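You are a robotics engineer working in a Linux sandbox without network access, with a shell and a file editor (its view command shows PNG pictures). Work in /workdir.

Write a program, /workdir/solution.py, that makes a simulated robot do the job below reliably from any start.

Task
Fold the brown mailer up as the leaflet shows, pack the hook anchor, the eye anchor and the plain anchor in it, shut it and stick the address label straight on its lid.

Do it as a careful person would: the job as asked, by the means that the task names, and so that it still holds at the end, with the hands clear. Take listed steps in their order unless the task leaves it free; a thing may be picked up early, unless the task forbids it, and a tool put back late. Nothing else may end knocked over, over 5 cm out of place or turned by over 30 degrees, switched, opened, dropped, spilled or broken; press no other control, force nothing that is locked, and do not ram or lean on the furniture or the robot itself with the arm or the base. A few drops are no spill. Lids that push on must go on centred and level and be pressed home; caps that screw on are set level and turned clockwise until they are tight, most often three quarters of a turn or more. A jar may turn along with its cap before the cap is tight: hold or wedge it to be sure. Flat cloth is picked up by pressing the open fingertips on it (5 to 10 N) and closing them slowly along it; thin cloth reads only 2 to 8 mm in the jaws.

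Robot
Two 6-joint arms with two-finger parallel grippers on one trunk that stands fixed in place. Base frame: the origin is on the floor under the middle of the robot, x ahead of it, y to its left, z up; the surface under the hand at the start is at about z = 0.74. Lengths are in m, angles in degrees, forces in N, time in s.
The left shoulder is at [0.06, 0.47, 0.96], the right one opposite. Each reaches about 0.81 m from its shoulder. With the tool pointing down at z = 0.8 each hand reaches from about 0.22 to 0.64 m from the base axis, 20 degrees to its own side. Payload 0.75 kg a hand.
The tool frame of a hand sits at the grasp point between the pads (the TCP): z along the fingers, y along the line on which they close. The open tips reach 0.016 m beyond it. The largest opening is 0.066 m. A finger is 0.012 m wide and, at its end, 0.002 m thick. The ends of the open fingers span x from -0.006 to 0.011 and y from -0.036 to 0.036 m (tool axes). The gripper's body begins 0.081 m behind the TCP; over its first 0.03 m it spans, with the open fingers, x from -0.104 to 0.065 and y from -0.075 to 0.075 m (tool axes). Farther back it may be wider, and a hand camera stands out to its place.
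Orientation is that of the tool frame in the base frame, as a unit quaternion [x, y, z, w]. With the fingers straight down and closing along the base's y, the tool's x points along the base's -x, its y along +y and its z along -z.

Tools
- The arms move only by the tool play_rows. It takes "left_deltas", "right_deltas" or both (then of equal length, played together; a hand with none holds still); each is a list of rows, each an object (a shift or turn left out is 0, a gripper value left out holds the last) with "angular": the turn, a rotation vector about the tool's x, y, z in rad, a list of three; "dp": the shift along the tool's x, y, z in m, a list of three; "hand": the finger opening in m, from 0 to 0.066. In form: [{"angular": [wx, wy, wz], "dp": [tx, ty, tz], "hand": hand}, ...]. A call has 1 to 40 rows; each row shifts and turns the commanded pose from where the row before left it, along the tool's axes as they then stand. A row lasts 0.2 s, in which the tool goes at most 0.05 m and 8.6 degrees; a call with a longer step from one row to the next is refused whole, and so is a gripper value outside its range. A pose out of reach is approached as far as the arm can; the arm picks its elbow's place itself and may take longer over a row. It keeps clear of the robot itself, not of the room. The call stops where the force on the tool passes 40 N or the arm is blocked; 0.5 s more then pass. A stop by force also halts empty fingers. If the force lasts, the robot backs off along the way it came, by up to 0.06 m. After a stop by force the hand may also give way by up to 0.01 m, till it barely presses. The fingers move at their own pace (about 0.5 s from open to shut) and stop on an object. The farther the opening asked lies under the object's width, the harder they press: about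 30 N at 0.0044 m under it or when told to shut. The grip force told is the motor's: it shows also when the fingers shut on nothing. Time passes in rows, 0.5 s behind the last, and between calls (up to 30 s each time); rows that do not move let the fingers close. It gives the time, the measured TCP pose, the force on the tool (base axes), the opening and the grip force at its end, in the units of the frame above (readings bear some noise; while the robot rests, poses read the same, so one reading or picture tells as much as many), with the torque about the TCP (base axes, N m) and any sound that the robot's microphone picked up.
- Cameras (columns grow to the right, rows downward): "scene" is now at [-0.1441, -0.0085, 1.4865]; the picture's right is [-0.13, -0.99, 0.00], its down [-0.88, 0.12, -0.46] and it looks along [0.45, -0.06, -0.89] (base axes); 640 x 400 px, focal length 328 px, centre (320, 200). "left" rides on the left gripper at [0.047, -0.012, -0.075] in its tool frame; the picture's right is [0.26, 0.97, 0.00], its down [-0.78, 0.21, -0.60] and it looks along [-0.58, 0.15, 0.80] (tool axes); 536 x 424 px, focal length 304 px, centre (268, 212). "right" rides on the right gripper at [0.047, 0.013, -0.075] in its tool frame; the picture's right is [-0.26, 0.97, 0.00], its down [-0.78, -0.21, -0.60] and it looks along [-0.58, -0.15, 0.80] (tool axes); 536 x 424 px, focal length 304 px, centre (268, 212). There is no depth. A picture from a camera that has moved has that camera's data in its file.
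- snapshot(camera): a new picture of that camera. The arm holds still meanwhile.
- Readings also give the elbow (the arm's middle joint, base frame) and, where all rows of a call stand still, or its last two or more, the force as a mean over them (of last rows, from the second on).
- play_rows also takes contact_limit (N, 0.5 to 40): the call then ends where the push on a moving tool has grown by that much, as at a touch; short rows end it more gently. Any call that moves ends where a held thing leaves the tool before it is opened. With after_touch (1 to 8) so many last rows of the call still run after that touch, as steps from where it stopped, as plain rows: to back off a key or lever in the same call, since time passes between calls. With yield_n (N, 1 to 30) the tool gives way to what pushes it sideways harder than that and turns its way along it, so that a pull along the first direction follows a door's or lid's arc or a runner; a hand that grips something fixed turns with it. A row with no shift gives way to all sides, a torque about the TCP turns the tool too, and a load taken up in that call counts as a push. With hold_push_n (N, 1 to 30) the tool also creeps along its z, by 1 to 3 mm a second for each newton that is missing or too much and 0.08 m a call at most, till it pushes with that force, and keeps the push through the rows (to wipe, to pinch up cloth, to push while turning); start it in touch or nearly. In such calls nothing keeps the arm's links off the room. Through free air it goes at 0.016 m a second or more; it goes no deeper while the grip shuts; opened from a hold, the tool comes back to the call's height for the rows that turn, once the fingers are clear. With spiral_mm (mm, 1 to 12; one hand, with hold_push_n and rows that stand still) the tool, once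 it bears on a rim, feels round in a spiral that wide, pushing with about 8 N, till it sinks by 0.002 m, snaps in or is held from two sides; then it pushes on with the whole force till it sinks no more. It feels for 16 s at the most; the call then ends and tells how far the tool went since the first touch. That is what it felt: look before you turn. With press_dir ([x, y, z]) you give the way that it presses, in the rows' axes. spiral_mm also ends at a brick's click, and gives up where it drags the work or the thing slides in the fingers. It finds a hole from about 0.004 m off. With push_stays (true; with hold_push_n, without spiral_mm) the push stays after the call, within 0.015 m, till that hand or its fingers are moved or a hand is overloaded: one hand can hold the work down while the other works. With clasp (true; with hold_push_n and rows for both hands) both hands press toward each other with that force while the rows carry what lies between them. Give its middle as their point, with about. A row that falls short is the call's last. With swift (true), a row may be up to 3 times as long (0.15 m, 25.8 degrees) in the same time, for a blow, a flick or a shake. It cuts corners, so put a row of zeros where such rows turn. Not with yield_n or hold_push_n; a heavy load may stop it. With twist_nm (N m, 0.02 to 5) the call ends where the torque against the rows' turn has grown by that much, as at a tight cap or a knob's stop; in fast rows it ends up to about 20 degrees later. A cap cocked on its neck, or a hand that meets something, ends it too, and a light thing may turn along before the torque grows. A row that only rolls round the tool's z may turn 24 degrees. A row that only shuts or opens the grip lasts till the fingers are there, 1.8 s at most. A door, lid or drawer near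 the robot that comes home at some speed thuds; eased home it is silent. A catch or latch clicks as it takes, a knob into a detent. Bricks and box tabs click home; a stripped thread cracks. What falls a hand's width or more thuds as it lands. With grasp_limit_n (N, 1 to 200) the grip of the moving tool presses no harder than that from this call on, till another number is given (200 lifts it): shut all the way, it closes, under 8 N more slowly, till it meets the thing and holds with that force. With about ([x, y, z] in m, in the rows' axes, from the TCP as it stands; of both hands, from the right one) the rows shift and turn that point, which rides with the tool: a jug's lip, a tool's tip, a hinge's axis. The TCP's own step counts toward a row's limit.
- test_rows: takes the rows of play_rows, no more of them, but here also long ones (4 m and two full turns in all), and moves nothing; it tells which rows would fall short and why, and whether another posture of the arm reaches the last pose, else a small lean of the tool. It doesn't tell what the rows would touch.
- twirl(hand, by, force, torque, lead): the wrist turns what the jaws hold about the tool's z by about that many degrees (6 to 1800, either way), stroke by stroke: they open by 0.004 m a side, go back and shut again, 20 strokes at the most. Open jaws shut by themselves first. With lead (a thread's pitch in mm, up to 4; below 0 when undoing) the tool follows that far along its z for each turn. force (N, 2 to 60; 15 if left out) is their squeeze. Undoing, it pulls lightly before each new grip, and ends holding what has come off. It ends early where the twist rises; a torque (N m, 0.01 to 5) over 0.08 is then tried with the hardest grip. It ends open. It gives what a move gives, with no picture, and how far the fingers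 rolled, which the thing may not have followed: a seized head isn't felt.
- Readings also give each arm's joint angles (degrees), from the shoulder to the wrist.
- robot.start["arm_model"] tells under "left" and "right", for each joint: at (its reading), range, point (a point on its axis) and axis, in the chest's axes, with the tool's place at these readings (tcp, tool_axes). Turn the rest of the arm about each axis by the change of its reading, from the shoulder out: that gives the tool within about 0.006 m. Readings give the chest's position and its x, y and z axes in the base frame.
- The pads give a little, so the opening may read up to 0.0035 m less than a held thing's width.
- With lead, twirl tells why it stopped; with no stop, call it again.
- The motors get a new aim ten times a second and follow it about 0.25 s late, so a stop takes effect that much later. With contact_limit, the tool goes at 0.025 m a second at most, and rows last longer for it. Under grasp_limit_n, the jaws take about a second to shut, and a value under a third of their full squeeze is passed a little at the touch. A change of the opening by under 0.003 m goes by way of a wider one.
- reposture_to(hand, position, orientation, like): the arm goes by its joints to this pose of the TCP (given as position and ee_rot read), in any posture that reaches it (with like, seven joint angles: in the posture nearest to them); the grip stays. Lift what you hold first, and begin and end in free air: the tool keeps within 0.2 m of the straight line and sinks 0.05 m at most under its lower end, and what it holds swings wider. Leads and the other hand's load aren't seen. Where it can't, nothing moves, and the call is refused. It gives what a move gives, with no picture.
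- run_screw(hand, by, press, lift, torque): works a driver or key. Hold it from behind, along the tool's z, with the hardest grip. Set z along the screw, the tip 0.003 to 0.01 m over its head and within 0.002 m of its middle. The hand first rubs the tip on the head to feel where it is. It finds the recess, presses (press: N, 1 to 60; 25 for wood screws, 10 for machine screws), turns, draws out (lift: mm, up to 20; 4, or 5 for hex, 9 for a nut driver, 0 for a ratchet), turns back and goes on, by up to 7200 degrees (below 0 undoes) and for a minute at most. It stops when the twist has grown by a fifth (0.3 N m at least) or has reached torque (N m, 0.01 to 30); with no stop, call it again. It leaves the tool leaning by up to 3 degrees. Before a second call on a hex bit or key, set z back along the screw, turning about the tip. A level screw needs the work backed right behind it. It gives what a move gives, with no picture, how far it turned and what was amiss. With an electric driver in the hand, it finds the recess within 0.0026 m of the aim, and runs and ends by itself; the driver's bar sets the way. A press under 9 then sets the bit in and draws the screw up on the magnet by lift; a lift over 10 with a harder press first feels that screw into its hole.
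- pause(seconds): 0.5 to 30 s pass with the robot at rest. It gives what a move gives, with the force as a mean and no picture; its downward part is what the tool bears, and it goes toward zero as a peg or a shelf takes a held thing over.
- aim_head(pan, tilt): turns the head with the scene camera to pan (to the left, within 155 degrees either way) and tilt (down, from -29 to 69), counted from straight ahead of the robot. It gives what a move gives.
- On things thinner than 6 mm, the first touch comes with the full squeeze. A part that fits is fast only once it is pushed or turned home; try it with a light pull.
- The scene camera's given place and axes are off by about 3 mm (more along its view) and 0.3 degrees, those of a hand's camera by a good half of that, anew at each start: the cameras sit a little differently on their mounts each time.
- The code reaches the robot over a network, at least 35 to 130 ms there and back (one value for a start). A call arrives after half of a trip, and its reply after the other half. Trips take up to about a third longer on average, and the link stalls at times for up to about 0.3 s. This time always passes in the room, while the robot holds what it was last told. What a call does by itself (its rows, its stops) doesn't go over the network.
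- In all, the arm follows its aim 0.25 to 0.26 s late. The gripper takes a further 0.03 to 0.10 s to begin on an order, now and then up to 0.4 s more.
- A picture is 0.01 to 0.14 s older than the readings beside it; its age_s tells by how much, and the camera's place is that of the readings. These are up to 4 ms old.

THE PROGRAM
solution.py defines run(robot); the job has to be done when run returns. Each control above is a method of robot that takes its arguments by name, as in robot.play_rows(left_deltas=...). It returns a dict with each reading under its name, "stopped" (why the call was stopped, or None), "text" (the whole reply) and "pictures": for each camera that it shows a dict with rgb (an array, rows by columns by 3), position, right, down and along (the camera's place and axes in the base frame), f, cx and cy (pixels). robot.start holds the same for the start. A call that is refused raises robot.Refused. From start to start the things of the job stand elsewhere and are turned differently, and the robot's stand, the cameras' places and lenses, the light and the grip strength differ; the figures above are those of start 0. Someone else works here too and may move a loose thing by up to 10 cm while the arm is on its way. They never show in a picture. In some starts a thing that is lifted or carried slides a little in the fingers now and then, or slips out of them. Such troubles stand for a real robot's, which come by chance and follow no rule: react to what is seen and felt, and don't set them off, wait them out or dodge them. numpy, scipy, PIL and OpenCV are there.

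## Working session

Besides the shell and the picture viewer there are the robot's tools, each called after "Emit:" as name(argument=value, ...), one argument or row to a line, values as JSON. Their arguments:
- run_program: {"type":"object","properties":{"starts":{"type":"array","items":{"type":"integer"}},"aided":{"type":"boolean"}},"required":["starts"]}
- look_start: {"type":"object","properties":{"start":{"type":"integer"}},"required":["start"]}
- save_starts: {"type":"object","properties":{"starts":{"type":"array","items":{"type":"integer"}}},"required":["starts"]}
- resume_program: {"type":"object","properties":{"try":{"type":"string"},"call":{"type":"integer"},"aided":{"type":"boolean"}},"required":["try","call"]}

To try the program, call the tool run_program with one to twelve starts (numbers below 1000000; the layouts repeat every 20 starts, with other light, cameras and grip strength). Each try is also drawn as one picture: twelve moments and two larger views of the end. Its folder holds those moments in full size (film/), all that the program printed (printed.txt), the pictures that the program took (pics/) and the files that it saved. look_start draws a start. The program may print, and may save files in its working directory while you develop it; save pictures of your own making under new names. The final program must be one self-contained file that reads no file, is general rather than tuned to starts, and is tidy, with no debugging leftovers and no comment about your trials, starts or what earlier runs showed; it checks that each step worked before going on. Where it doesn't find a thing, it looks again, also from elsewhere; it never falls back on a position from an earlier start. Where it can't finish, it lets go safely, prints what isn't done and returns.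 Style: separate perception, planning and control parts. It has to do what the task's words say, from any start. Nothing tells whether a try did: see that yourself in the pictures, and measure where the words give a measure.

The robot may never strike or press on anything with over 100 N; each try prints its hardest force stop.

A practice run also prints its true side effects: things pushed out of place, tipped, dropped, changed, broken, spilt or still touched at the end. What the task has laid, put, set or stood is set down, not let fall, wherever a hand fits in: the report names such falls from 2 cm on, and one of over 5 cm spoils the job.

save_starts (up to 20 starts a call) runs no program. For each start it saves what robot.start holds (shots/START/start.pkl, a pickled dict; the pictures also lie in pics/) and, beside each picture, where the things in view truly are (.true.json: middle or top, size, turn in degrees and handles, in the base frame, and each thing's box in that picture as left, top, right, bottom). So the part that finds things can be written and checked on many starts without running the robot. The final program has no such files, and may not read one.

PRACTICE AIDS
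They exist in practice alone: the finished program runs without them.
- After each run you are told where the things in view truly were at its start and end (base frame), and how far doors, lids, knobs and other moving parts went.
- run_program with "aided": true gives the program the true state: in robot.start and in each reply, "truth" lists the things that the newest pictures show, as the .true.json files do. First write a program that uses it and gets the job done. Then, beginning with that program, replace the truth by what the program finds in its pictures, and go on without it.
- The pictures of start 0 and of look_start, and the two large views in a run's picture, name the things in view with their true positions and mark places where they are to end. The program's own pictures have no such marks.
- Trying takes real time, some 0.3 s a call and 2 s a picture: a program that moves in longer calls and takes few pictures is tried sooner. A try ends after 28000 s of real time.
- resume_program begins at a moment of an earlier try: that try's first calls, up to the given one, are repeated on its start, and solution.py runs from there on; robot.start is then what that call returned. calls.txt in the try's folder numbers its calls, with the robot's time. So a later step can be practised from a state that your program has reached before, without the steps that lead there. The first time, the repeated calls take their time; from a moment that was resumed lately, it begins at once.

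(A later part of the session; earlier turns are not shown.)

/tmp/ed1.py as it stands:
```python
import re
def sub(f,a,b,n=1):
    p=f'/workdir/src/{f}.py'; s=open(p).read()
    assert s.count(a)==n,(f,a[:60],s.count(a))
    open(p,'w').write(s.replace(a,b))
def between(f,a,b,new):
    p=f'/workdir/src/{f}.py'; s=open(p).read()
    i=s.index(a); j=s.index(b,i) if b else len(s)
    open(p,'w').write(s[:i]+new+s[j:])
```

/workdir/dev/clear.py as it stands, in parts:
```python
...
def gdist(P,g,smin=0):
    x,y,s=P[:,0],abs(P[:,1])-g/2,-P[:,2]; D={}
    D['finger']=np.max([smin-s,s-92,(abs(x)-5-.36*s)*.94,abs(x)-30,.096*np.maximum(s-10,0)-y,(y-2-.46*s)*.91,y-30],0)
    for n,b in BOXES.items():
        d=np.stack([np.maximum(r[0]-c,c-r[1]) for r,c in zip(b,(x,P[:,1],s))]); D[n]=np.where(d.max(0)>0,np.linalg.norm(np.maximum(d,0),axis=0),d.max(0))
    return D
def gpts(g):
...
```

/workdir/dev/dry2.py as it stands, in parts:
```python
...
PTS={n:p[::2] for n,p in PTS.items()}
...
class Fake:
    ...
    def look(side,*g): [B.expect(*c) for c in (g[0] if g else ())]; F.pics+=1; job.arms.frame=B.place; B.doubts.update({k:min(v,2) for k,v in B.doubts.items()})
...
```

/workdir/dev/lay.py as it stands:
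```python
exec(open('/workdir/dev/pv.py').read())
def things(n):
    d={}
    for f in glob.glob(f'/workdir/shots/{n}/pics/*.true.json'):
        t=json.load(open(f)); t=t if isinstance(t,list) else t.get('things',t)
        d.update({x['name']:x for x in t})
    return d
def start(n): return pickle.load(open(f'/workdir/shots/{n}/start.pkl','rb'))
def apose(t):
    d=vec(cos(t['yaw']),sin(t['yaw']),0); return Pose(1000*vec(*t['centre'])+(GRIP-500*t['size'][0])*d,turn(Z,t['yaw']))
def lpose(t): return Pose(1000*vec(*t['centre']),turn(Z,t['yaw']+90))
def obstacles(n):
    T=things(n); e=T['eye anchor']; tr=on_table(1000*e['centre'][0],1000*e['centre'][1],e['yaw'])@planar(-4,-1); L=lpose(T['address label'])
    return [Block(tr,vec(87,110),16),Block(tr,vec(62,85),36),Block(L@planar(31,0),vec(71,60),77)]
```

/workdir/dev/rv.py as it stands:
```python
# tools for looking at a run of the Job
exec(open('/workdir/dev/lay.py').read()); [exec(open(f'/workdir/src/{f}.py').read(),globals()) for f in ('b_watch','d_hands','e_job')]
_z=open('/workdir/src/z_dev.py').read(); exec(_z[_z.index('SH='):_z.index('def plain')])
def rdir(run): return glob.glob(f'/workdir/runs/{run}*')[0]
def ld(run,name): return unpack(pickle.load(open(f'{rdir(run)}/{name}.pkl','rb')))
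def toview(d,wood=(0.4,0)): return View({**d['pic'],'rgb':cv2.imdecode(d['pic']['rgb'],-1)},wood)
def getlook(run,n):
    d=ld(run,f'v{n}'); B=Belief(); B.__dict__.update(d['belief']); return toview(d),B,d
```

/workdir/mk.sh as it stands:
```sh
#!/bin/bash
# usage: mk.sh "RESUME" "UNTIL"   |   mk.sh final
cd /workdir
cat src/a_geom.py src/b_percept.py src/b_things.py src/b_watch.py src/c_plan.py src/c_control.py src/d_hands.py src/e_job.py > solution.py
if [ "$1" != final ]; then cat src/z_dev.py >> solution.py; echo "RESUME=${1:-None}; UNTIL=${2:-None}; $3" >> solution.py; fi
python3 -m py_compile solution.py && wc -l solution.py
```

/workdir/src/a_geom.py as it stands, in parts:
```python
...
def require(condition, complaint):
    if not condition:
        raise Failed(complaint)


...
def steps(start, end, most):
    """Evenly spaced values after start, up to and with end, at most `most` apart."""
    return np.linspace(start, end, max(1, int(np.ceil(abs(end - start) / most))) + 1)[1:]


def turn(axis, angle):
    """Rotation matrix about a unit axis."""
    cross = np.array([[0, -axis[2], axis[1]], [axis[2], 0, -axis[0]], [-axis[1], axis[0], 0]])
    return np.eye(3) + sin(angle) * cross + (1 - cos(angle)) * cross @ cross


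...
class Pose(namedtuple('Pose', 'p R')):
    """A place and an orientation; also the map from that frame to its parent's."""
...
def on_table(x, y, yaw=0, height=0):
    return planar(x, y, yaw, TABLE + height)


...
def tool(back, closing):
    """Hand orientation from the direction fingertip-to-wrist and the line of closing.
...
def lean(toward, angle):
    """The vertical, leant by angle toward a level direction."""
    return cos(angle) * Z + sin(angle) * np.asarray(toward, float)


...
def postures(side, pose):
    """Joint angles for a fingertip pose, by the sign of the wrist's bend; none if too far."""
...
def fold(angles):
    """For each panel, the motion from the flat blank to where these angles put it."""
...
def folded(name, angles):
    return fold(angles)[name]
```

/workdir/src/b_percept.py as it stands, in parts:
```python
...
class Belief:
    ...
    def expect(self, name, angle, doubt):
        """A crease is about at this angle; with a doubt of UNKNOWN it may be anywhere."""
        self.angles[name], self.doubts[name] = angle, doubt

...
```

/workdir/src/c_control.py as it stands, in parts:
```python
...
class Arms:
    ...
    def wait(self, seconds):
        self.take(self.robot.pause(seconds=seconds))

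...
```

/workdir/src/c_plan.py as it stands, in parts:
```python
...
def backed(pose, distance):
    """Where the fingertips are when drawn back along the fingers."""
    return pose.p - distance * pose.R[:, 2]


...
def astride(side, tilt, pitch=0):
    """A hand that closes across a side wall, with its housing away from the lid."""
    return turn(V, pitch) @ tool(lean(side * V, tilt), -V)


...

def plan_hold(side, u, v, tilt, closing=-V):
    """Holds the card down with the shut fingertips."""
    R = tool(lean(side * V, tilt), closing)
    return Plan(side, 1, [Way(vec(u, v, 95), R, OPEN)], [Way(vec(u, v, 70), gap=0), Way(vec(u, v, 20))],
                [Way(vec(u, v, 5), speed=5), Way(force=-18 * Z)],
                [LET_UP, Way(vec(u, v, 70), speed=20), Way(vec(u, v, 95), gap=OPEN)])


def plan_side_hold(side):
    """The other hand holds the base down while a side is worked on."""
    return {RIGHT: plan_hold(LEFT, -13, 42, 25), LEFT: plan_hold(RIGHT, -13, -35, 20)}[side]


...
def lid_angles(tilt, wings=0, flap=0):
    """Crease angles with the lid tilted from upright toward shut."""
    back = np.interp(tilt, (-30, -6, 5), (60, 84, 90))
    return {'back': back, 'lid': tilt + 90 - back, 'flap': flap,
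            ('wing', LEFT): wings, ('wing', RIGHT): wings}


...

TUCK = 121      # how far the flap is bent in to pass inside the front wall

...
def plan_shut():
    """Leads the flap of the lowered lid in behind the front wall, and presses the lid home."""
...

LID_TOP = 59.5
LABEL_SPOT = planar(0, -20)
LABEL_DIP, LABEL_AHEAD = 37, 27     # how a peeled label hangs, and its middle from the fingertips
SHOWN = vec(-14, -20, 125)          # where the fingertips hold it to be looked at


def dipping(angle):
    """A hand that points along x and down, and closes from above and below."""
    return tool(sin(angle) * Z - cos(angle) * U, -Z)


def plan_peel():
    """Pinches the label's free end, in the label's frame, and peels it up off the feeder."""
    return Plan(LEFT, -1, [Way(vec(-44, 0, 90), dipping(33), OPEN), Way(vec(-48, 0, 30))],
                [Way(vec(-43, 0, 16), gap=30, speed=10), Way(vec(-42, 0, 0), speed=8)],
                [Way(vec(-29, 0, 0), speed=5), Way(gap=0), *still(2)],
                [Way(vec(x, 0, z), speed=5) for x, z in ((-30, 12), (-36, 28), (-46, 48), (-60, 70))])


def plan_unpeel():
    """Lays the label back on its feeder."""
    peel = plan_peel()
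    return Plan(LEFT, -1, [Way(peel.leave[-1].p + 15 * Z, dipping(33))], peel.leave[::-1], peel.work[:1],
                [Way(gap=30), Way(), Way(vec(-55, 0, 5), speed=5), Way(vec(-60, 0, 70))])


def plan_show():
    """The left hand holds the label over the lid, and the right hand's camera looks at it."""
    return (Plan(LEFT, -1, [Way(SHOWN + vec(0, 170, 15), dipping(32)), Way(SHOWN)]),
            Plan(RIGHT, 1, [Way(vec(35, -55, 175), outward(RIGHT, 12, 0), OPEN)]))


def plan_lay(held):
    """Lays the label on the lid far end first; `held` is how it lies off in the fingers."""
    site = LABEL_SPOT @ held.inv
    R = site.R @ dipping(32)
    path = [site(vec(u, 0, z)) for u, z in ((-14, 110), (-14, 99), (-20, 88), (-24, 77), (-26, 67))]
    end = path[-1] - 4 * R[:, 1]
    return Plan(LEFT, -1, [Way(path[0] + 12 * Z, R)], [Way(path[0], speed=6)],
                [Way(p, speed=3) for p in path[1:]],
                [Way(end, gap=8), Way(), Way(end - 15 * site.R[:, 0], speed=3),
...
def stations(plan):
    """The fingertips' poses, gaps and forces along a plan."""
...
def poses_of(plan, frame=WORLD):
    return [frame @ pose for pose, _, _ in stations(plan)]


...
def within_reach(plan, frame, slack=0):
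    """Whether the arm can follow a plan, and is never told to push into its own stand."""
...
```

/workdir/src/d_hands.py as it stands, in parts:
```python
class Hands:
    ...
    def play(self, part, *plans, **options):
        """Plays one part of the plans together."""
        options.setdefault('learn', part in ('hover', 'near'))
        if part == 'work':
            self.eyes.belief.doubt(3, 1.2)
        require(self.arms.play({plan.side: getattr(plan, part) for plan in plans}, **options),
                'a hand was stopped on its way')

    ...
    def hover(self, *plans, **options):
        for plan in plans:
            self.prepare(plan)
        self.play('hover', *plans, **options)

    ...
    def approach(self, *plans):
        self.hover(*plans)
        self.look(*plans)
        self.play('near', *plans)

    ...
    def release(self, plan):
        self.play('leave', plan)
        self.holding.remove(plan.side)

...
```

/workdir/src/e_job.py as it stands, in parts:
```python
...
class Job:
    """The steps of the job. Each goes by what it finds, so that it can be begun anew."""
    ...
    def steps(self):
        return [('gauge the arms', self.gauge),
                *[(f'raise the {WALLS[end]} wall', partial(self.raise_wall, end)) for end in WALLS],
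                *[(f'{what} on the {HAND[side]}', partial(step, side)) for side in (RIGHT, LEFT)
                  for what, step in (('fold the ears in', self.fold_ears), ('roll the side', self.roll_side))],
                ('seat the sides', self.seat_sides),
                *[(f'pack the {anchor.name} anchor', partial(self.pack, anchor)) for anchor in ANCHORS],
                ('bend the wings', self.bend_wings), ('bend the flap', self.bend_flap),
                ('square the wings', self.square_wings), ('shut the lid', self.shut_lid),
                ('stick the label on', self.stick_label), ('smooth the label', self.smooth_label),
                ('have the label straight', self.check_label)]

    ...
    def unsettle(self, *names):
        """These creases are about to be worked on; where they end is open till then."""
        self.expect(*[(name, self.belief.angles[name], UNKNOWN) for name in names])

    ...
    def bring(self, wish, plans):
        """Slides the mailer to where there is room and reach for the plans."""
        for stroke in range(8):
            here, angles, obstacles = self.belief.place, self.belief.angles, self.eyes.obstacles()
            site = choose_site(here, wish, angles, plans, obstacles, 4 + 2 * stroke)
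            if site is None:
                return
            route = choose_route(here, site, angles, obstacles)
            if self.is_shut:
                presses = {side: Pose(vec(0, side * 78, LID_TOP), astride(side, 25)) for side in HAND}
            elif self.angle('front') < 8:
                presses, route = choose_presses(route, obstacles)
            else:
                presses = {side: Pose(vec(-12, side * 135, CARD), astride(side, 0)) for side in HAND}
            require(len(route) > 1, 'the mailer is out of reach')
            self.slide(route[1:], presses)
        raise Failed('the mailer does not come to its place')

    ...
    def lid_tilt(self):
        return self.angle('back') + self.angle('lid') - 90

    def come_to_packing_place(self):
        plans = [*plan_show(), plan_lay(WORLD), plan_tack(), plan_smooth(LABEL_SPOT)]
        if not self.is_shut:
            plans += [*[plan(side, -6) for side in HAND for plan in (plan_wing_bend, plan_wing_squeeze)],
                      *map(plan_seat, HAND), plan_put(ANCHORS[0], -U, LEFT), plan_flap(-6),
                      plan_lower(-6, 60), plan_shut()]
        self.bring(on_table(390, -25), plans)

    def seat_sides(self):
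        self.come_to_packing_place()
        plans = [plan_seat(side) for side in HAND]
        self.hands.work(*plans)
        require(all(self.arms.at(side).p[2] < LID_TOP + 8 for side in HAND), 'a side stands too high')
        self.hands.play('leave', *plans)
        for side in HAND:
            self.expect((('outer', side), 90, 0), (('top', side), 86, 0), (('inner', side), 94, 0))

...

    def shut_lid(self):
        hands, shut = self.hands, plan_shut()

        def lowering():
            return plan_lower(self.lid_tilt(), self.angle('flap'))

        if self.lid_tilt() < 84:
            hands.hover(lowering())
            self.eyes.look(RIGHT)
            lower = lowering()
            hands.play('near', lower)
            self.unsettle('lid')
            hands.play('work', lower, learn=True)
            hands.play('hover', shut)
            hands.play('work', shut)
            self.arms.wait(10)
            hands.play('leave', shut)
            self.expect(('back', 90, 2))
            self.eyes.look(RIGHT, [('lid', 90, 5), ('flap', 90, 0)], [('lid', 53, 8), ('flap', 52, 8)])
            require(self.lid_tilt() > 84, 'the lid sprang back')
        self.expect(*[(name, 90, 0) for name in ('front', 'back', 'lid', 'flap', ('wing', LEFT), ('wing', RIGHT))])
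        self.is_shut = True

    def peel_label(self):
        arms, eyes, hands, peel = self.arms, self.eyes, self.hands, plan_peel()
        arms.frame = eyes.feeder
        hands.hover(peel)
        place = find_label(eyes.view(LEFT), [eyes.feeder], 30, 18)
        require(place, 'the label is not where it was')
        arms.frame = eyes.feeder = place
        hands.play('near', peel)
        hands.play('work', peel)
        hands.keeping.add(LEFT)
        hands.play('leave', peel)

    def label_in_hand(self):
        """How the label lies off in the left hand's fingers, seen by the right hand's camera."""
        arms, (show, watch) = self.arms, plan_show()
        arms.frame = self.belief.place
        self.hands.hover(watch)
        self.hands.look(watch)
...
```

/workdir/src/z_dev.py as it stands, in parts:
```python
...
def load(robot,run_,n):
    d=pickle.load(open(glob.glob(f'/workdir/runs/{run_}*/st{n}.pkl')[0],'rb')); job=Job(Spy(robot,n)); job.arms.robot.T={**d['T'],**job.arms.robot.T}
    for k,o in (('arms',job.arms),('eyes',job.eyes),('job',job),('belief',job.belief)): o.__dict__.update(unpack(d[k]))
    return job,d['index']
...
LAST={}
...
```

Emit:
run_program(
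  starts=[1],
)

```text
start 1: the program ran to its end; ended at 27 s after 27 calls; force stops 0; side effects: none; picture: runs/068_start1/film.png
truly, at the start (base frame, m): brown mailer middle [0.25, -0.057, 0.741], turned -83.0 degrees; hook anchor middle [0.346, -0.369, 0.755], turned -90.0 degrees; brown mailer inside top [0.254, -0.057, 0.743], turned -83.0 degrees; eye anchor middle [0.411, -0.369, 0.755], turned -90.0 degrees; plain anchor middle [0.477, -0.35, 0.756], turned -90.0 degrees; address label middle [0.419, 0.263, 0.815], turned -95.0 degrees; brown mailer left back ear middle [0.319, 0.072, 0.741], turned to 0.0 degrees (shut 90.0, open 0.0); orange sample tray middle [0.41, -0.365, 0.748], turned -90.0 degrees; brown mailer left lid wing middle [0.406, 0.07, 0.741], turned to 0.0 degrees (shut 90.0, open 0.0); brown mailer back wall middle [0.335, -0.047, 0.741], turned to -0.0 degrees (shut 90.0, open 0.0); brown mailer lid middle [0.418, -0.037, 0.741], turned to -0.0 degrees (shut 90.0, open 0.0); brown mailer left outer wall middle [0.235, 0.069, 0.741], turned to -0.0 degrees (shut 90.0, open 0.0); brown mailer left wall top middle [0.231, 0.101, 0.741], turned to 0.0 degrees (shut 90.0, open 0.0); blue shorts middle [0.532, -0.559, 0.772]; brown mailer left inner wall middle [0.227, 0.133, 0.741], turned to 0.0 degrees (shut 90.0, open 0.0); brown mailer tuck flap middle [0.498, -0.028, 0.741], turned to -0.0 degrees (shut 90.0, open 0.0)
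truly, at the end (base frame, m): brown mailer middle [0.25, -0.057, 0.741], turned -83.0 degrees; hook anchor middle [0.346, -0.369, 0.755], turned -90.0 degrees; brown mailer inside top [0.254, -0.057, 0.743], turned -83.0 degrees; eye anchor middle [0.411, -0.369, 0.755], turned -90.0 degrees; plain anchor middle [0.477, -0.35, 0.756], turned -90.0 degrees; address label middle [0.419, 0.263, 0.815], turned -95.0 degrees; brown mailer left back ear middle [0.319, 0.072, 0.741], turned to 0.0 degrees (shut 90.0, open 0.0); brown mailer left lid wing middle [0.406, 0.07, 0.741], turned to 0.0 degrees (shut 90.0, open 0.0); orange sample tray middle [0.41, -0.365, 0.748], turned -90.0 degrees; brown mailer back wall middle [0.335, -0.047, 0.741], turned to -0.0 degrees (shut 90.0, open 0.0); brown mailer lid middle [0.418, -0.037, 0.741], turned to -0.0 degrees (shut 90.0, open 0.0); brown mailer left outer wall middle [0.235, 0.069, 0.741], turned to -0.0 degrees (shut 90.0, open 0.0); brown mailer left wall top middle [0.231, 0.101, 0.741], turned to 0.0 degrees (shut 90.0, open 0.0); brown mailer left inner wall middle [0.227, 0.133, 0.741], turned to 0.0 degrees (shut 90.0, open 0.0); brown mailer tuck flap middle [0.498, -0.028, 0.741], turned to -0.0 degrees (shut 90.0, open 0.0); blue shorts middle [0.532, -0.559, 0.772]
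truly, parts that move: brown mailer left back ear turns from 90 (shut) to 0 (open) degrees: 0 at the start, 0 to 0 on the way, 0 at the end; brown mailer left lid wing turns from 90 (shut) to 0 (open) degrees: 0 at the start, 0 to 0 on the way, 0 at the end; brown mailer back wall turns from 90 (shut) to 0 (open) degrees: -0 at the start, -0 to -0 on the way, -0 at the end; brown mailer lid turns from 90 (shut) to 0 (open) degrees: -0 at the start, -0 to -0 on the way, -0 at the end; brown mailer left outer wall turns from 90 (shut) to 0 (open) degrees: -0 at the start, -0 to -0 on the way, -0 at the end; brown mailer left wall top turns from 90 (shut) to 0 (open) degrees: 0 at the start, 0 to 0 on the way, 0 at the end; brown mailer left inner wall turns from 90 (shut) to 0 (open) degrees: 0 at the start, 0 to 0 on the way, 0 at the end; brown mailer tuck flap turns from 90 (shut) to 0 (open) degrees: -0 at the start, -0 to -0 on the way, -0 at the end
(48.8, 48.8, 48.8) 0.0 t=1.40 w=48.8 f=0.1
(48.8,) 0.0 t=2.20 w=48.8 f=0.1
(48.1,) 0.0 t=3.00 w=48.8 f=0.0
(48.1,) 0.0 t=3.80 w=48.8 f=0.0
(None,) 0.0 t=4.60 w=48.8 f=0.0
(47.5, 43, 41.7, 48.5, 48.4) 0.002 t=6.20 w=48.5 f=0.2
(48.4,) 0.002 t=7.00 w=48.5 f=0.0
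(48.4,) 0.002 t=7.80 w=48.5 f=0.0
(None,) 0.0 t=8.60 w=48.5 f=0.1
(47, 46, 45, 44, 43, 42) 0.002 t=10.40 w=42.0 f=0.0
(42,) 0.0 t=11.20 w=42.0 f=0.0
(None,) 0.0 t=12.00 w=42.0 f=0.0
(43, 44, 45, 46, 47, 48) 0.002 t=14.30 w=48.2 f=0.0
(48,) 0.0 t=15.10 w=48.2 f=0.0
(None,) 0.0 t=15.90 w=48.2 f=0.0
(44.5,) 0.002 t=17.20 w=44.4 f=0.1
(44.5,) 0.0 t=18.00 w=44.4 f=0.1
(41,) 0.002 t=18.80 w=41.0 f=0.0
(41,) 0.0 t=19.60 w=41.0 f=0.1
(44.5,) 0.002 t=20.40 w=44.3 f=0.1
(44.5,) 0.0 t=21.20 w=44.3 f=0.0
(44.4,) 0.002 t=22.00 w=44.3 f=0.1
(None,) 0.002 t=22.80 w=44.3 f=0.1
(44.3, 44.2) 0.002 t=23.80 w=44.3 f=0.0
(44.2,) 0.002 t=24.60 w=44.3 f=0.1
(None,) 0.0 t=25.40 w=44.3 f=0.0
clock: 26.6
left_position: [0.3515, 0.0342, 1.0194]
left_ee_rot: [0.002, 1.0, 0.011, -0.008]
left_ft_force: [-0.8, 1.0, -0.8]
left_mean force: [-0.52, 0.74, -0.36]
left_torque: [-0.02, -0.03, -0.01]
left_width: 0.0661
left_grip_force: 0.0
left_joint angles: [56.2, 39.5, 0.0, 37.9, 0.1, 104.1, 55.9]
left_elbow: [0.1903, 0.2741, 1.1554]
right_position: [0.3386, -0.4462, 1.0088]
right_ee_rot: [0.001, 1.0, 0.0, -0.012]
right_ft_force: [6.0, -0.6, 0.1]
right_mean force: [5.98, -0.05, 0.71]
right_torque: [-0.03, -0.14, -0.03]
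right_width: 0.0431
right_grip_force: 0.2
right_joint angles: [4.8, -13.1, 0.0, 114.1, 0.1, 80.4, 4.8]
right_elbow: [0.0516, -0.4709, 1.2677]
right joints allow a turn about the tool's z of: [170.0, -180.0]
chest position: [-0.0001, -0.0001, 0.9601]
chest axes: [[1.0, 0.0, 0.0], [0.0, 1.0, 0.0], [0.0, 0.0, 1.0]]
head pan, tilt: [-13.9, 61.1]
```

```bash
cd /workdir; cp -r src old/src_066pre; cat > /tmp/e.py <<'E'
exec(open('/tmp/ed1.py').read())
between('c_plan','def plan_hold(','def plan_side_hold','''def plan_hold(side, u, v, tilt, closing=-V, height=CARD, force=18):
    """Holds the card down with the shut fingertips."""
    def above(lift, **more):
        return Way(vec(u, v, height + lift), **more)

    return Plan(side, 1, [above(92, R=tool(lean(side * V, tilt), closing), gap=OPEN)],
                [above(67, gap=0), above(17)], [above(2, speed=5), Way(force=-force * Z)],
                [LET_UP, above(67, speed=20), above(92, gap=OPEN)])


''')
between('c_plan','TUCK = 121','LABEL_SPOT =','''LID_TOP = 59.5
TUCK = 117                      # how far the flap is bent in to pass inside the front wall
CAGE_GAP, CAGE_RADIUS = 50, 36  # the fingers' gap meanwhile, and one's place from the crease


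def plan_steady():
    """Holds the mailer by its left wall, clear of the lid's way."""
    return plan_hold(LEFT, -15, 95.5, 40, height=LID_TOP, force=14)


def over_lid(pitch):
    """A hand that closes along the lid, and leans toward the front by pitch."""
    return turn(V, -pitch) @ tool(lean(-V, 18), -U)


def cage(tilt, flap):
    """One fingertip leads the flap; the other keeps just behind the lid."""
    R = over_lid(np.interp(tilt, (25, 42, 62, 68), (-4, 4, 21, 25)))
    point = folded('flap', lid_angles(tilt, 0, flap))(vec(FLAP_U + CAGE_RADIUS, -15, 0))
    return Way(point - R[:, 1] * (CAGE_GAP / 2 + 1), R, CAGE_GAP, 5)


def on_lid(tilt, pitch=0, gap=OPEN):
    """The rear fingertip lies on the lid."""
    point = folded('lid', lid_angles(tilt))(vec(FLAP_U - 42, -15, 0))
    return Way(point + over_lid(pitch)[:, 1] * (gap / 2 + 1), over_lid(pitch), gap, 4)


def plan_lower(tilt, flap):
    """Swings the lid most of the way down, and bends the flap in meanwhile."""
    start, *bend = [cage(np.interp(angle, (flap, 106), (tilt, 42)), angle)
                    for angle in (flap, *steps(flap, 106, 10))]
    return Plan(RIGHT, 1, [Way(vec(50, -150, 225), over_lid(0), OPEN)],
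                [start._replace(p=backed(start, 20), speed=25)],
                [start, *bend, cage(48, TUCK - 3), cage(54, TUCK)])


def plan_tuck():
    """Leads the flap of the lowered lid in behind the front wall."""
    return Plan(RIGHT, 1, [cage(54, TUCK)], [],
                [cage(62, TUCK), cage(68, TUCK - 5), on_lid(72, 8, CAGE_GAP)])


def plan_press():
    """Presses the tucked lid home."""
    end = on_lid(90)
    return Plan(RIGHT, 1, [Way(vec(-20, -190, 150), end.R, OPEN)], [Way(end.p + 45 * Z)],
                [on_lid(76), on_lid(82), end, Way(force=-10 * Z), Way()],
                [LET_UP, Way(end.p + 15 * Z, speed=4), Way(end.p + 50 * Z), Way(vec(-20, -190, 150))])


''')
sub('e_job','presses = {side: Pose(vec(0, side * 78, LID_TOP), astride(side, 25)) for side in HAND}','presses = {side: Pose(vec(0, side * 95, LID_TOP), astride(side, 25)) for side in HAND}')
sub('e_job','plan_lower(-6, 60), plan_shut()]','plan_steady(), plan_lower(-6, 60), plan_tuck(), plan_press()]')
between('e_job','    def shut_lid(self):','    def peel_label','''    def shut_lid(self):
        hands, hold, press = self.hands, plan_steady(), plan_press()
        if self.lid_tilt() < 84:
            hands.hold(hold)
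            if self.lid_tilt() < 68:
                self.tuck_flap()
            else:
                hands.approach(press)
            hands.play('work', press)
            self.arms.wait(10)
            hands.play('leave', press)
            hands.release(hold)
            require(self.lid_is_down(), 'the lid sprang back')
        self.expect(*[(name, 90, 0) for name in ('front', 'back', 'lid', 'flap', ('wing', LEFT), ('wing', RIGHT))])
        self.is_shut = True

    def tuck_flap(self):
        def lowering():
            return plan_lower(self.lid_tilt(), self.angle('flap'))

        self.hands.hover(lowering())
        self.eyes.look(RIGHT)
        lower = lowering()
        self.hands.play('near', lower)
        self.unsettle('lid')
        self.hands.play('work', lower, learn=True)
        for part in ('hover', 'work'):
            self.hands.play(part, plan_tuck())

    def lid_is_down(self):
        """Looks whether the lid is shut, ajar or half open."""
        self.hands.hover(plan_press())
        self.expect(('back', 90, 2))
        self.eyes.look(RIGHT, [('lid', 90, 5), ('flap', 90, 0)], [('lid', 76, 5), ('flap', 92, 3)],
                       [('lid', 53, 8), ('flap', 55, 8)])
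        return self.lid_tilt() > 84

    def keep_shut(self):
        self.is_shut = self.lid_is_down()
        self.shut_lid()

''')
sub('e_job','''            self.come_to_packing_place()
            self.peel_label()''','''            self.come_to_packing_place()
            self.keep_shut()
            self.peel_label()''')
sub('e_job',"('have the label straight', self.check_label)]","('have the lid shut', self.keep_shut), ('have the label straight', self.check_label)]")
E
python3 /tmp/e.py; cat > /tmp/t.py <<'E'
exec(open('/workdir/dev/rv.py').read())
for t0,f0 in ((-5,61),(55,55),(36,66)):
  print(t0,f0)
  for t,f in [(np.interp(a,(f0,106),(t0,42)),a) for a in (f0,*steps(f0,106,10))]+[(48,TUCK-3),(54,TUCK),(62,TUCK),(68,TUCK-5)]:
    w=cage(t,f); F=fold(lid_angles(t,0,f)); back=w.p-w.R[:,1]*(w.gap/2+1); front=w.p+w.R[:,1]*(w.gap/2+1)
    print(round(t),round(f),'front',front.round(),'back in lid',(F['lid'].inv(back)-[FLAP_U,0,0]).round(1),'tip',F['flap'](vec(FLAP_END,0,0)).round())
for w in (on_lid(72,8,50),on_lid(76),on_lid(90)): print((w.p+w.R[:,1]*(w.gap/2+1)).round(),(w.p-w.R[:,1]*(w.gap/2+1)).round())
E
python3 /tmp/t.py; FIRST=8 OMP_NUM_THREADS=1 python3 dev/dry2.py 8 1 | grep -E 'shut|time|FAIL|NO SITE'
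```

```text
-5 61
-5 61 front [ 43. -15. 189.] back in lid [ 19.7 -15.  -19.7] tip [ 29.   0. 198.]
4 70 front [ 14. -15. 180.] back in lid [  6.1 -15.  -16.6] tip [ -1.   0. 184.]
14 79 front [ -6. -15. 165.] back in lid [ -7.6 -15.  -13. ] tip [-21.   0. 165.]
23 88 front [-21. -15. 148.] back in lid [-21.  -15.   -8.8] tip [-35.   0. 143.]
33 97 front [-31. -15. 130.] back in lid [-31.2 -15.   -6.2] tip [-43.   0. 120.]
42 106 front [-37. -15. 111.] back in lid [-40.5 -15.   -4.5] tip [-45.   0.  98.]
48 114 front [-37. -15.  99.] back in lid [-45.9 -15.   -5.5] tip [-42.   0.  84.]
54 117 front [-39. -15.  88.] back in lid [-48.3 -15.   -5.7] tip [-41.   0.  73.]
62 117 front [-42. -15.  75.] back in lid [-49.1 -15.   -5. ] tip [-42.   0.  59.]
68 112 front [-46. -15.  64.] back in lid [-47.6 -15.   -2.6] tip [-46.   0.  49.]
55 55
55 55 front [-67. -15. 111.] back in lid [-11.5 -15.   -9.7] tip [-82.   0. 106.]
53 64 front [-63. -15. 111.] back in lid [-15.8 -15.   -7. ] tip [-78.   0. 104.]
51 72 front [-59. -15. 111.] back in lid [-20.4 -15.   -5. ] tip [-72.   0. 102.]
48 80 front [-54. -15. 110.] back in lid [-25.3 -15.   -3.7] tip [-66.   0. 100.]
46 89 front [-49. -15. 110.] back in lid [-30.3 -15.   -3.1] tip [-60.   0.  99.]
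44 98 front [-43. -15. 111.] back in lid [-35.5 -15.   -3.4] tip [-53.   0.  98.]
42 106 front [-37. -15. 111.] back in lid [-40.5 -15.   -4.5] tip [-45.   0.  98.]
48 114 front [-37. -15.  99.] back in lid [-45.9 -15.   -5.5] tip [-42.   0.  84.]
54 117 front [-39. -15.  88.] back in lid [-48.3 -15.   -5.7] tip [-41.   0.  73.]
62 117 front [-42. -15.  75.] back in lid [-49.1 -15.   -5. ] tip [-42.   0.  59.]
68 112 front [-46. -15.  64.] back in lid [-47.6 -15.   -2.6] tip [-46.   0.  49.]
36 66
36 66 front [-43. -15. 142.] back in lid [-13.7 -15.   -8.9] tip [-59.   0. 139.]
38 76 front [-44. -15. 133.] back in lid [-20.1 -15.   -6.2] tip [-58.   0. 127.]
39 86 front [-43. -15. 125.] back in lid [-26.9 -15.   -4.5] tip [-55.   0. 116.]
40 96 front [-40. -15. 117.] back in lid [-33.7 -15.   -4. ] tip [-51.   0. 106.]
42 106 front [-37. -15. 111.] back in lid [-40.5 -15.   -4.5] tip [-45.   0.  98.]
48 114 front [-37. -15.  99.] back in lid [-45.9 -15.   -5.5] tip [-42.   0.  84.]
54 117 front [-39. -15.  88.] back in lid [-48.3 -15.   -5.7] tip [-41.   0.  73.]
62 117 front [-42. -15.  75.] back in lid [-49.1 -15.   -5. ] tip [-42.   0.  59.]
68 112 front [-46. -15.  64.] back in lid [-47.6 -15.   -2.6] tip [-46.   0.  49.]
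[-58. -15.  75.] [ -7. -15.  82.]
[-76. -15.  77.] [ -8. -15.  77.]
[-79. -15.  61.] [-11. -15.  61.]
1 time 375 calls 110 pics 38 repostures 2 pack the hoo(390,23,-20)
    feeder 7 shut the lid|shut_lid:364|work|left [-15.  95.  61.] 
    card flap rail -7 shut the lid|tuck_flap:388<shut_lid:366|hover|right [-14. -15.  95.] 
    feeder 7 shut the lid|shut_lid:372|leave|left [-15.  95.  61.] 
```

```bash
cd /workdir; cat > /tmp/t.py <<'E'
exec(open('/workdir/dev/rv.py').read())
P=dict(steady=plan_steady(),lower=plan_lower(-6,60),tuck=plan_tuck(),press=plan_press(),relower=plan_lower(55,55))
for site in (on_table(390,-25),on_table(378,-25),on_table(402,-25),on_table(390,-49),on_table(390,-1),on_table(390,-25,-5),on_table(390,-25,5)):
    print(site.p[:2],round(site.yaw),[k for k,p in P.items() if not within_reach(p,site)])
for k,p in P.items():
    print(k); print(np.array([postures(p.side,x).get(1,np.zeros(6)) for x in poses_of(p,on_table(390,-25))]).round().astype(int))
E
python3 /tmp/t.py
```

```text
[390. -25.] 0 ['steady']
[378. -25.] 0 ['steady']
[402. -25.] 0 ['steady']
[390. -49.] 0 ['steady']
[390.  -1.] 0 ['steady', 'lower']
[390. -25.] -5 ['steady']
[390. -25.] 5 ['steady']
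steady
[[  40   19  104   50   40 -175]
 [  40   22  105   54   37  180]
 [  40   28  107   64   33  168]
 [  40   30  107   67   32  165]
 [  40   30  107   67   32  165]
 [  40   30  107   67   32  165]
 [  40   22  105   54   37  180]
 [  40   19  104   50   40 -175]]
lower
[[ 31  18  82  16  71 -63]
 [ 41  44  42  16  85 -49]
 [ 41  45  44  16  82 -49]
 [ 43  39  57  16  75 -49]
 [ 45  36  65  16  69 -49]
 [ 46  34  71  17  65 -49]
 [ 48  32  78  15  57 -48]
 [ 50  31  84  11  49 -47]
 [ 52  30  89   6  42 -43]
 [ 54  29  93  -1  35 -38]]
tuck
[[ 54  29  93  -1  35 -38]
 [ 57  29  98 -15  28 -25]
 [ 59  29 101 -27  24 -13]
 [ 54  31  93   7  38 -42]]
press
[[ 32   9 111  20  52 -69]
 [ 52  29  88  15  49 -46]
 [ 52  32  89  16  45 -48]
 [ 52  33  90  16  44 -48]
 [ 52  34  90  16  43 -49]
 [ 52  34  90  16  43 -49]
 [ 52  34  90  16  43 -49]
 [ 52  32  90  16  45 -48]
 [ 52  29  88  14  50 -46]
 [ 32   9 111  20  52 -69]]
relower
[[ 31  18  82  16  71 -63]
 [ 58  21  97  -4  38 -32]
 [ 57  24  96  -4  36 -32]
 [ 56  25  95  -1  38 -35]
 [ 55  26  93   2  40 -38]
 [ 54  27  91   5  42 -41]
 [ 53  28  89   7  44 -43]
 [ 51  30  87   9  46 -45]
 [ 50  31  84  11  49 -47]
 [ 52  30  89   6  42 -43]
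 [ 54  29  93  -1  35 -38]]
```

```bash
cd /workdir; sed -i 's/plan_hold(LEFT, -15, 95.5, 40, height=LID_TOP, force=14)/plan_hold(LEFT, -15, 95.5, 38, V, LID_TOP, 14)/' src/c_plan.py; python3 /tmp/t.py | head -16; FIRST=8 OMP_NUM_THREADS=1 python3 dev/dry2.py 30 1 | grep -E 'shut|time|FAIL|NO SITE'; cat > /tmp/t2.py <<'E'
exec(open('/workdir/dev/dry2.py').read().split("if __name__")[0])
L=stations(plan_steady())
for i in (0,1,3):
  T,g,_=L[i]; o=[]
  for t,f in [(np.interp(a,(61,106),(-6,42)),a) for a in (61,*steps(61,106,10))]+[(48,114),(54,117),(62,117),(68,112),(80,95),(90,90)][:99 if i==3 else 0]:
    F=fold(lid_angles(t,97,f)); d=min(min(x.min() for x in gdist((T.inv@F[n])(PTS[n]),g,0).values())-1.5 for n in ('lid','flap',('wing',1)))
    w=cage(t,f) if t<70 else on_lid(t); e=min(x.min() for x in gdist(T.inv(Pose(w.p,w.R)(gpts(w.gap))),g).values())
    o.append((round(t),round(d),round(e)))
  print(i,o[:99 if i==3 else 1])
E
python3 /tmp/t2.py
```

```text
[390. -25.] 0 []
[378. -25.] 0 []
[402. -25.] 0 []
[390. -49.] 0 []
[390.  -1.] 0 ['lower']
[390. -25.] -5 []
[390. -25.] 5 []
steady
[[ 40  20 101  46  41   9]
 [ 40  23 103  49  39   4]
 [ 40  29 104  58  34  -6]
 [ 40  31 105  60  33  -9]
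 [ 40  31 105  60  33  -9]
 [ 40  31 105  60  33  -9]
 [ 40  23 103  49  39   4]
 [ 40  20 101  46  41   9]]
1 time 372 calls 116 pics 38 repostures 5 pack the hoo(390,-25,-0)
    card flap rail -7 shut the lid|tuck_flap:388<shut_lid:366|hover|right [-14. -15.  95.] 
0 [(-6, 32, 64)]
1 [(-6, 27, 79)]
3 [(-6, 20, 107), (4, 10, 103), (13, 15, 103), (23, 13, 90), (32, 11, 78), (42, 10, 66), (48, 10, 59), (54, 9, 54), (62, 8, 48), (68, 8, 46), (80, 6, 43), (90, 5, 39)]
```

```bash
cd /workdir; cat >> src/z_dev.py <<'E'
MISS=False
_tuck=Job.tuck_flap
def tuck_flap(self):
    global TUCK
    keep=TUCK
    if MISS and not LAST.get('tucked') and int(self.arms.robot.start['left_position'][0]*1e4+.5)%2: TUCK=85; print('   forced miss')
    LAST['tucked']=True
    try: _tuck(self)
    finally: TUCK=keep
Job.tuck_flap=tuck_flap
E
python3 - <<'E'
import pickle,glob
for n in (213,214,200,218,203,*range(300,339)):
    try: s=pickle.load(open(f'/workdir/shots/{n}/start.pkl','rb')); print(n,int(s['left_position'][0]*1e4+.5)%2,end='; ')
    except Exception as e: pass
E
./mk.sh None None "MISS=True; SPLIT={('tuck_flap','work',3):[1,2]}"
```

```text
203 1; 300 1; 301 0; 302 1; 303 1; 304 0; 305 0; 306 1; 307 0; 308 1; 309 0; 310 1; 311 0; 312 0; 313 0; 314 0; 315 1; 316 1; 317 1; 318 0; 319 0; 320 0; 321 0; 322 1; 323 1; 324 0; 325 0; 326 1; 327 0; 328 0; 329 0; 330 0; 331 0; 332 0; 333 0; 334 1; 335 0; 336 1; 337 0; 338 1; 2707 solution.py
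```

Emit:
run_program(
  starts=[213,214,200,218,203,401,405,406,410,411,412,415],
  aided=true,
)

```text
start 213: the program ran to its end; ended at 688 s after 225 calls; force stops 0; side effects: none; picture: runs/069_start213/film.png
truly, at the start (base frame, m): brown mailer middle [0.346, -0.023, 0.741], turned -105.0 degrees; hook anchor middle [0.396, -0.319, 0.755], turned -90.0 degrees; brown mailer inside top [0.35, -0.024, 0.743], turned -105.0 degrees; eye anchor middle [0.461, -0.319, 0.755], turned -90.0 degrees; plain anchor middle [0.527, -0.3, 0.756], turned -90.0 degrees; address label middle [0.46, 0.323, 0.815], turned -117.0 degrees; orange sample tray middle [0.46, -0.315, 0.748], turned -90.0 degrees; brown mailer right lid wing middle [0.481, -0.172, 0.741], turned to 0.0 degrees (shut 90.0, open 0.0); blue shorts middle [0.582, -0.509, 0.772]; brown mailer right back ear middle [0.395, -0.161, 0.741], turned to 0.0 degrees (shut 90.0, open 0.0); brown mailer front wall middle [0.264, 0.0, 0.741], turned to 0.0 degrees (shut 90.0, open 0.0); brown mailer right inner wall middle [0.295, -0.207, 0.741], turned to 0.0 degrees (shut 90.0, open 0.0); brown mailer left front ear middle [0.297, 0.115, 0.741], turned to -0.0 degrees (shut 90.0, open 0.0); brown mailer right wall top middle [0.303, -0.177, 0.741], turned to 0.0 degrees (shut 90.0, open 0.0); brown mailer left outer wall middle [0.38, 0.1, 0.741], turned to -0.0 degrees (shut 90.0, open 0.0); brown mailer right outer wall middle [0.312, -0.145, 0.741], turned to -0.0 degrees (shut 90.0, open 0.0)
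truly, at the end (base frame, m): brown mailer middle [0.369, 0.056, 0.741], turned -84.0 degrees; hook anchor middle [0.396, -0.319, 0.755], turned -90.0 degrees; brown mailer inside top [0.373, 0.056, 0.743], turned -84.0 degrees; eye anchor middle [0.461, -0.319, 0.755], turned -90.0 degrees; plain anchor middle [0.527, -0.3, 0.756], turned -90.0 degrees; address label middle [0.46, 0.323, 0.815], turned -117.0 degrees; brown mailer left lid wing middle [0.42, 0.17, 0.855], turned to 0.4 degrees (shut 90.0, open 0.0); label feeder middle [0.498, 0.304, 0.777], turned -117.0 degrees; orange sample tray middle [0.46, -0.315, 0.748], turned -90.0 degrees; brown mailer left inner wall middle [0.35, 0.247, 0.742], turned to 0.1 degrees (shut 90.0, open 0.0); brown mailer left wall top middle [0.353, 0.215, 0.742], turned to 0.2 degrees (shut 90.0, open 0.0); brown mailer left front ear middle [0.294, 0.168, 0.769], turned to -11.2 degrees (shut 90.0, open 0.0); brown mailer left back ear middle [0.419, 0.181, 0.769], turned to -8.4 degrees (shut 90.0, open 0.0); teal t-shirt middle [0.577, 0.519, 0.777]; blue shorts middle [0.582, -0.509, 0.772]; brown mailer left outer wall middle [0.356, 0.183, 0.742], turned to 0.5 degrees (shut 90.0, open 0.0)
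truly, parts that move: brown mailer right lid wing turns from 90 (shut) to 0 (open) degrees: 0 at the start, 0 to 1.5 on the way, 1.5 at the end; brown mailer right back ear turns from 90 (shut) to 0 (open) degrees: 0 at the start, -23.2 to 150.4 on the way, 88.5 at the end; brown mailer front wall turns from 90 (shut) to 0 (open) degrees: 0 at the start, 0 to 146.9 on the way, 86.4 at the end; brown mailer right inner wall turns from 90 (shut) to 0 (open) degrees: 0 at the start, 0 to 123.4 on the way, 69.4 at the end; brown mailer left front ear turns from 90 (shut) to 0 (open) degrees: -0 at the start, -27.9 to 0.3 on the way, -11.2 at the end; brown mailer right wall top turns from 90 (shut) to 0 (open) degrees: 0 at the start, -0.1 to 60.1 on the way, 32.8 at the end; brown mailer left outer wall turns from 90 (shut) to 0 (open) degrees: -0 at the start, -2.3 to 1 on the way, 0.5 at the end; brown mailer right outer wall turns from 90 (shut) to 0 (open) degrees: -0 at the start, -0.2 to 90.5 on the way, 51.7 at the end
ilt0
214   work roll_side:2220 r(95,-193,114) e(5.3,-2.9,-6.2) F(12,5,-4) w0.1 box(-3,2,1) tilt0
218 right ok 0.74/71 err(3.4,1.5,2.0,-0.3) at(369,56,6)
Trying to roll the side on the right: a pose is out of the right arm's reach.



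                                                                                                                                                                                                                                                                                                                                                                                                                                                                                                                                                                                                                                                                                                                                                                                                                                                                                                                                                                                                                                                                                                                                                                                                                                                                                                                                                                                                                                                                                                                                                                                                                                                                                                                                                                                                                                                                                                                                                                                                                                                                                                                                                                                                                                                                                        
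END 225 step 4/19 t=688 ['roll the side on the right x4 FAILED']

start 214: the program ran to its end; ended at 1225 s after 452 calls; force stops 0; side effects: none; picture: runs/069_start214/film.png
truly, at the start (base frame, m): brown mailer middle [0.303, -0.048, 0.741], turned -66.0 degrees; hook anchor middle [0.346, -0.369, 0.755], turned -90.0 degrees; brown mailer inside top [0.307, -0.046, 0.743], turned -66.0 degrees; eye anchor middle [0.411, -0.369, 0.755], turned -90.0 degrees; plain anchor middle [0.477, -0.35, 0.756], turned -90.0 degrees; address label middle [0.436, 0.296, 0.815], turned -123.0 degrees; orange sample tray middle [0.41, -0.365, 0.748], turned -90.0 degrees; brown mailer right inner wall middle [0.381, -0.223, 0.741], turned to 0.0 degrees (shut 90.0, open 0.0); brown mailer left outer wall middle [0.252, 0.069, 0.741], turned to -0.0 degrees (shut 90.0, open 0.0); brown mailer left back ear middle [0.332, 0.096, 0.741], turned to 0.0 degrees (shut 90.0, open 0.0); brown mailer left wall top middle [0.239, 0.098, 0.741], turned to 0.0 degrees (shut 90.0, open 0.0); brown mailer right wall top middle [0.368, -0.194, 0.741], turned to 0.0 degrees (shut 90.0, open 0.0); brown mailer back wall middle [0.382, -0.013, 0.741], turned to -0.0 degrees (shut 90.0, open 0.0); brown mailer left inner wall middle [0.226, 0.127, 0.741], turned to 0.0 degrees (shut 90.0, open 0.0); blue shorts middle [0.532, -0.559, 0.772]; brown mailer front wall middle [0.225, -0.082, 0.741], turned to 0.0 degrees (shut 90.0, open 0.0)
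truly, at the end (base frame, m): address label middle [0.436, 0.296, 0.815], turned -123.0 degrees; orange sample tray middle [0.407, -0.368, 0.748], turned -90.0 degrees; teal t-shirt middle [0.527, 0.469, 0.777]; label feeder middle [0.472, 0.273, 0.777], turned -123.0 degrees; blue shorts middle [0.532, -0.559, 0.772]; brown mailer right wall top middle [0.393, -0.124, 0.8], turned to 82.1 degrees (shut 90.0, open 0.0); brown mailer right inner wall middle [0.393, -0.12, 0.772], turned to 97.1 degrees (shut 90.0, open 0.0); brown mailer left wall top middle [0.398, 0.067, 0.799], turned to 91.0 degrees (shut 90.0, open 0.0)
truly, parts that move: brown mailer right inner wall turns from 90 (shut) to 0 (open) degrees: 0 at the start, 0 to 109.7 on the way, 97.1 at the end; brown mailer left outer wall turns from 90 (shut) to 0 (open) degrees: -0 at the start, -0.3 to 90.4 on the way, 89.5 at the end; brown mailer left back ear turns from 90 (shut) to 0 (open) degrees: 0 at the start, -18.6 to 151.6 on the way, 89.5 at the end; brown mailer left wall top turns from 90 (shut) to 0 (open) degrees: 0 at the start, -0.2 to 91.1 on the way, 91 at the end; brown mailer right wall top turns from 90 (shut) to 0 (open) degrees: 0 at the start, 0 to 82.1 on the way, 82.1 at the end; brown mailer back wall turns from 90 (shut) to 0 (open) degrees: -0 at the start, -0.1 to 91.3 on the way, 91.3 at the end; brown mailer left inner wall turns from 90 (shut) to 0 (open) degrees: 0 at the start, 0 to 109.7 on the way, 88.3 at the end; brown mailer front wall turns from 90 (shut) to 0 (open) degrees: 0 at the start, 0 to 144.7 on the way, 85 at the end
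ere it was.
439 search ok 0.70/56 Lt86/91 Li94/88 rw90/98 5s
441 right ok 0.72/89 F90/85 Lid90/91 Lt86/91 Li94/88 rw90/98
444 find_label 0.00 None 
Trying to stick the label on: the label is not where it was.



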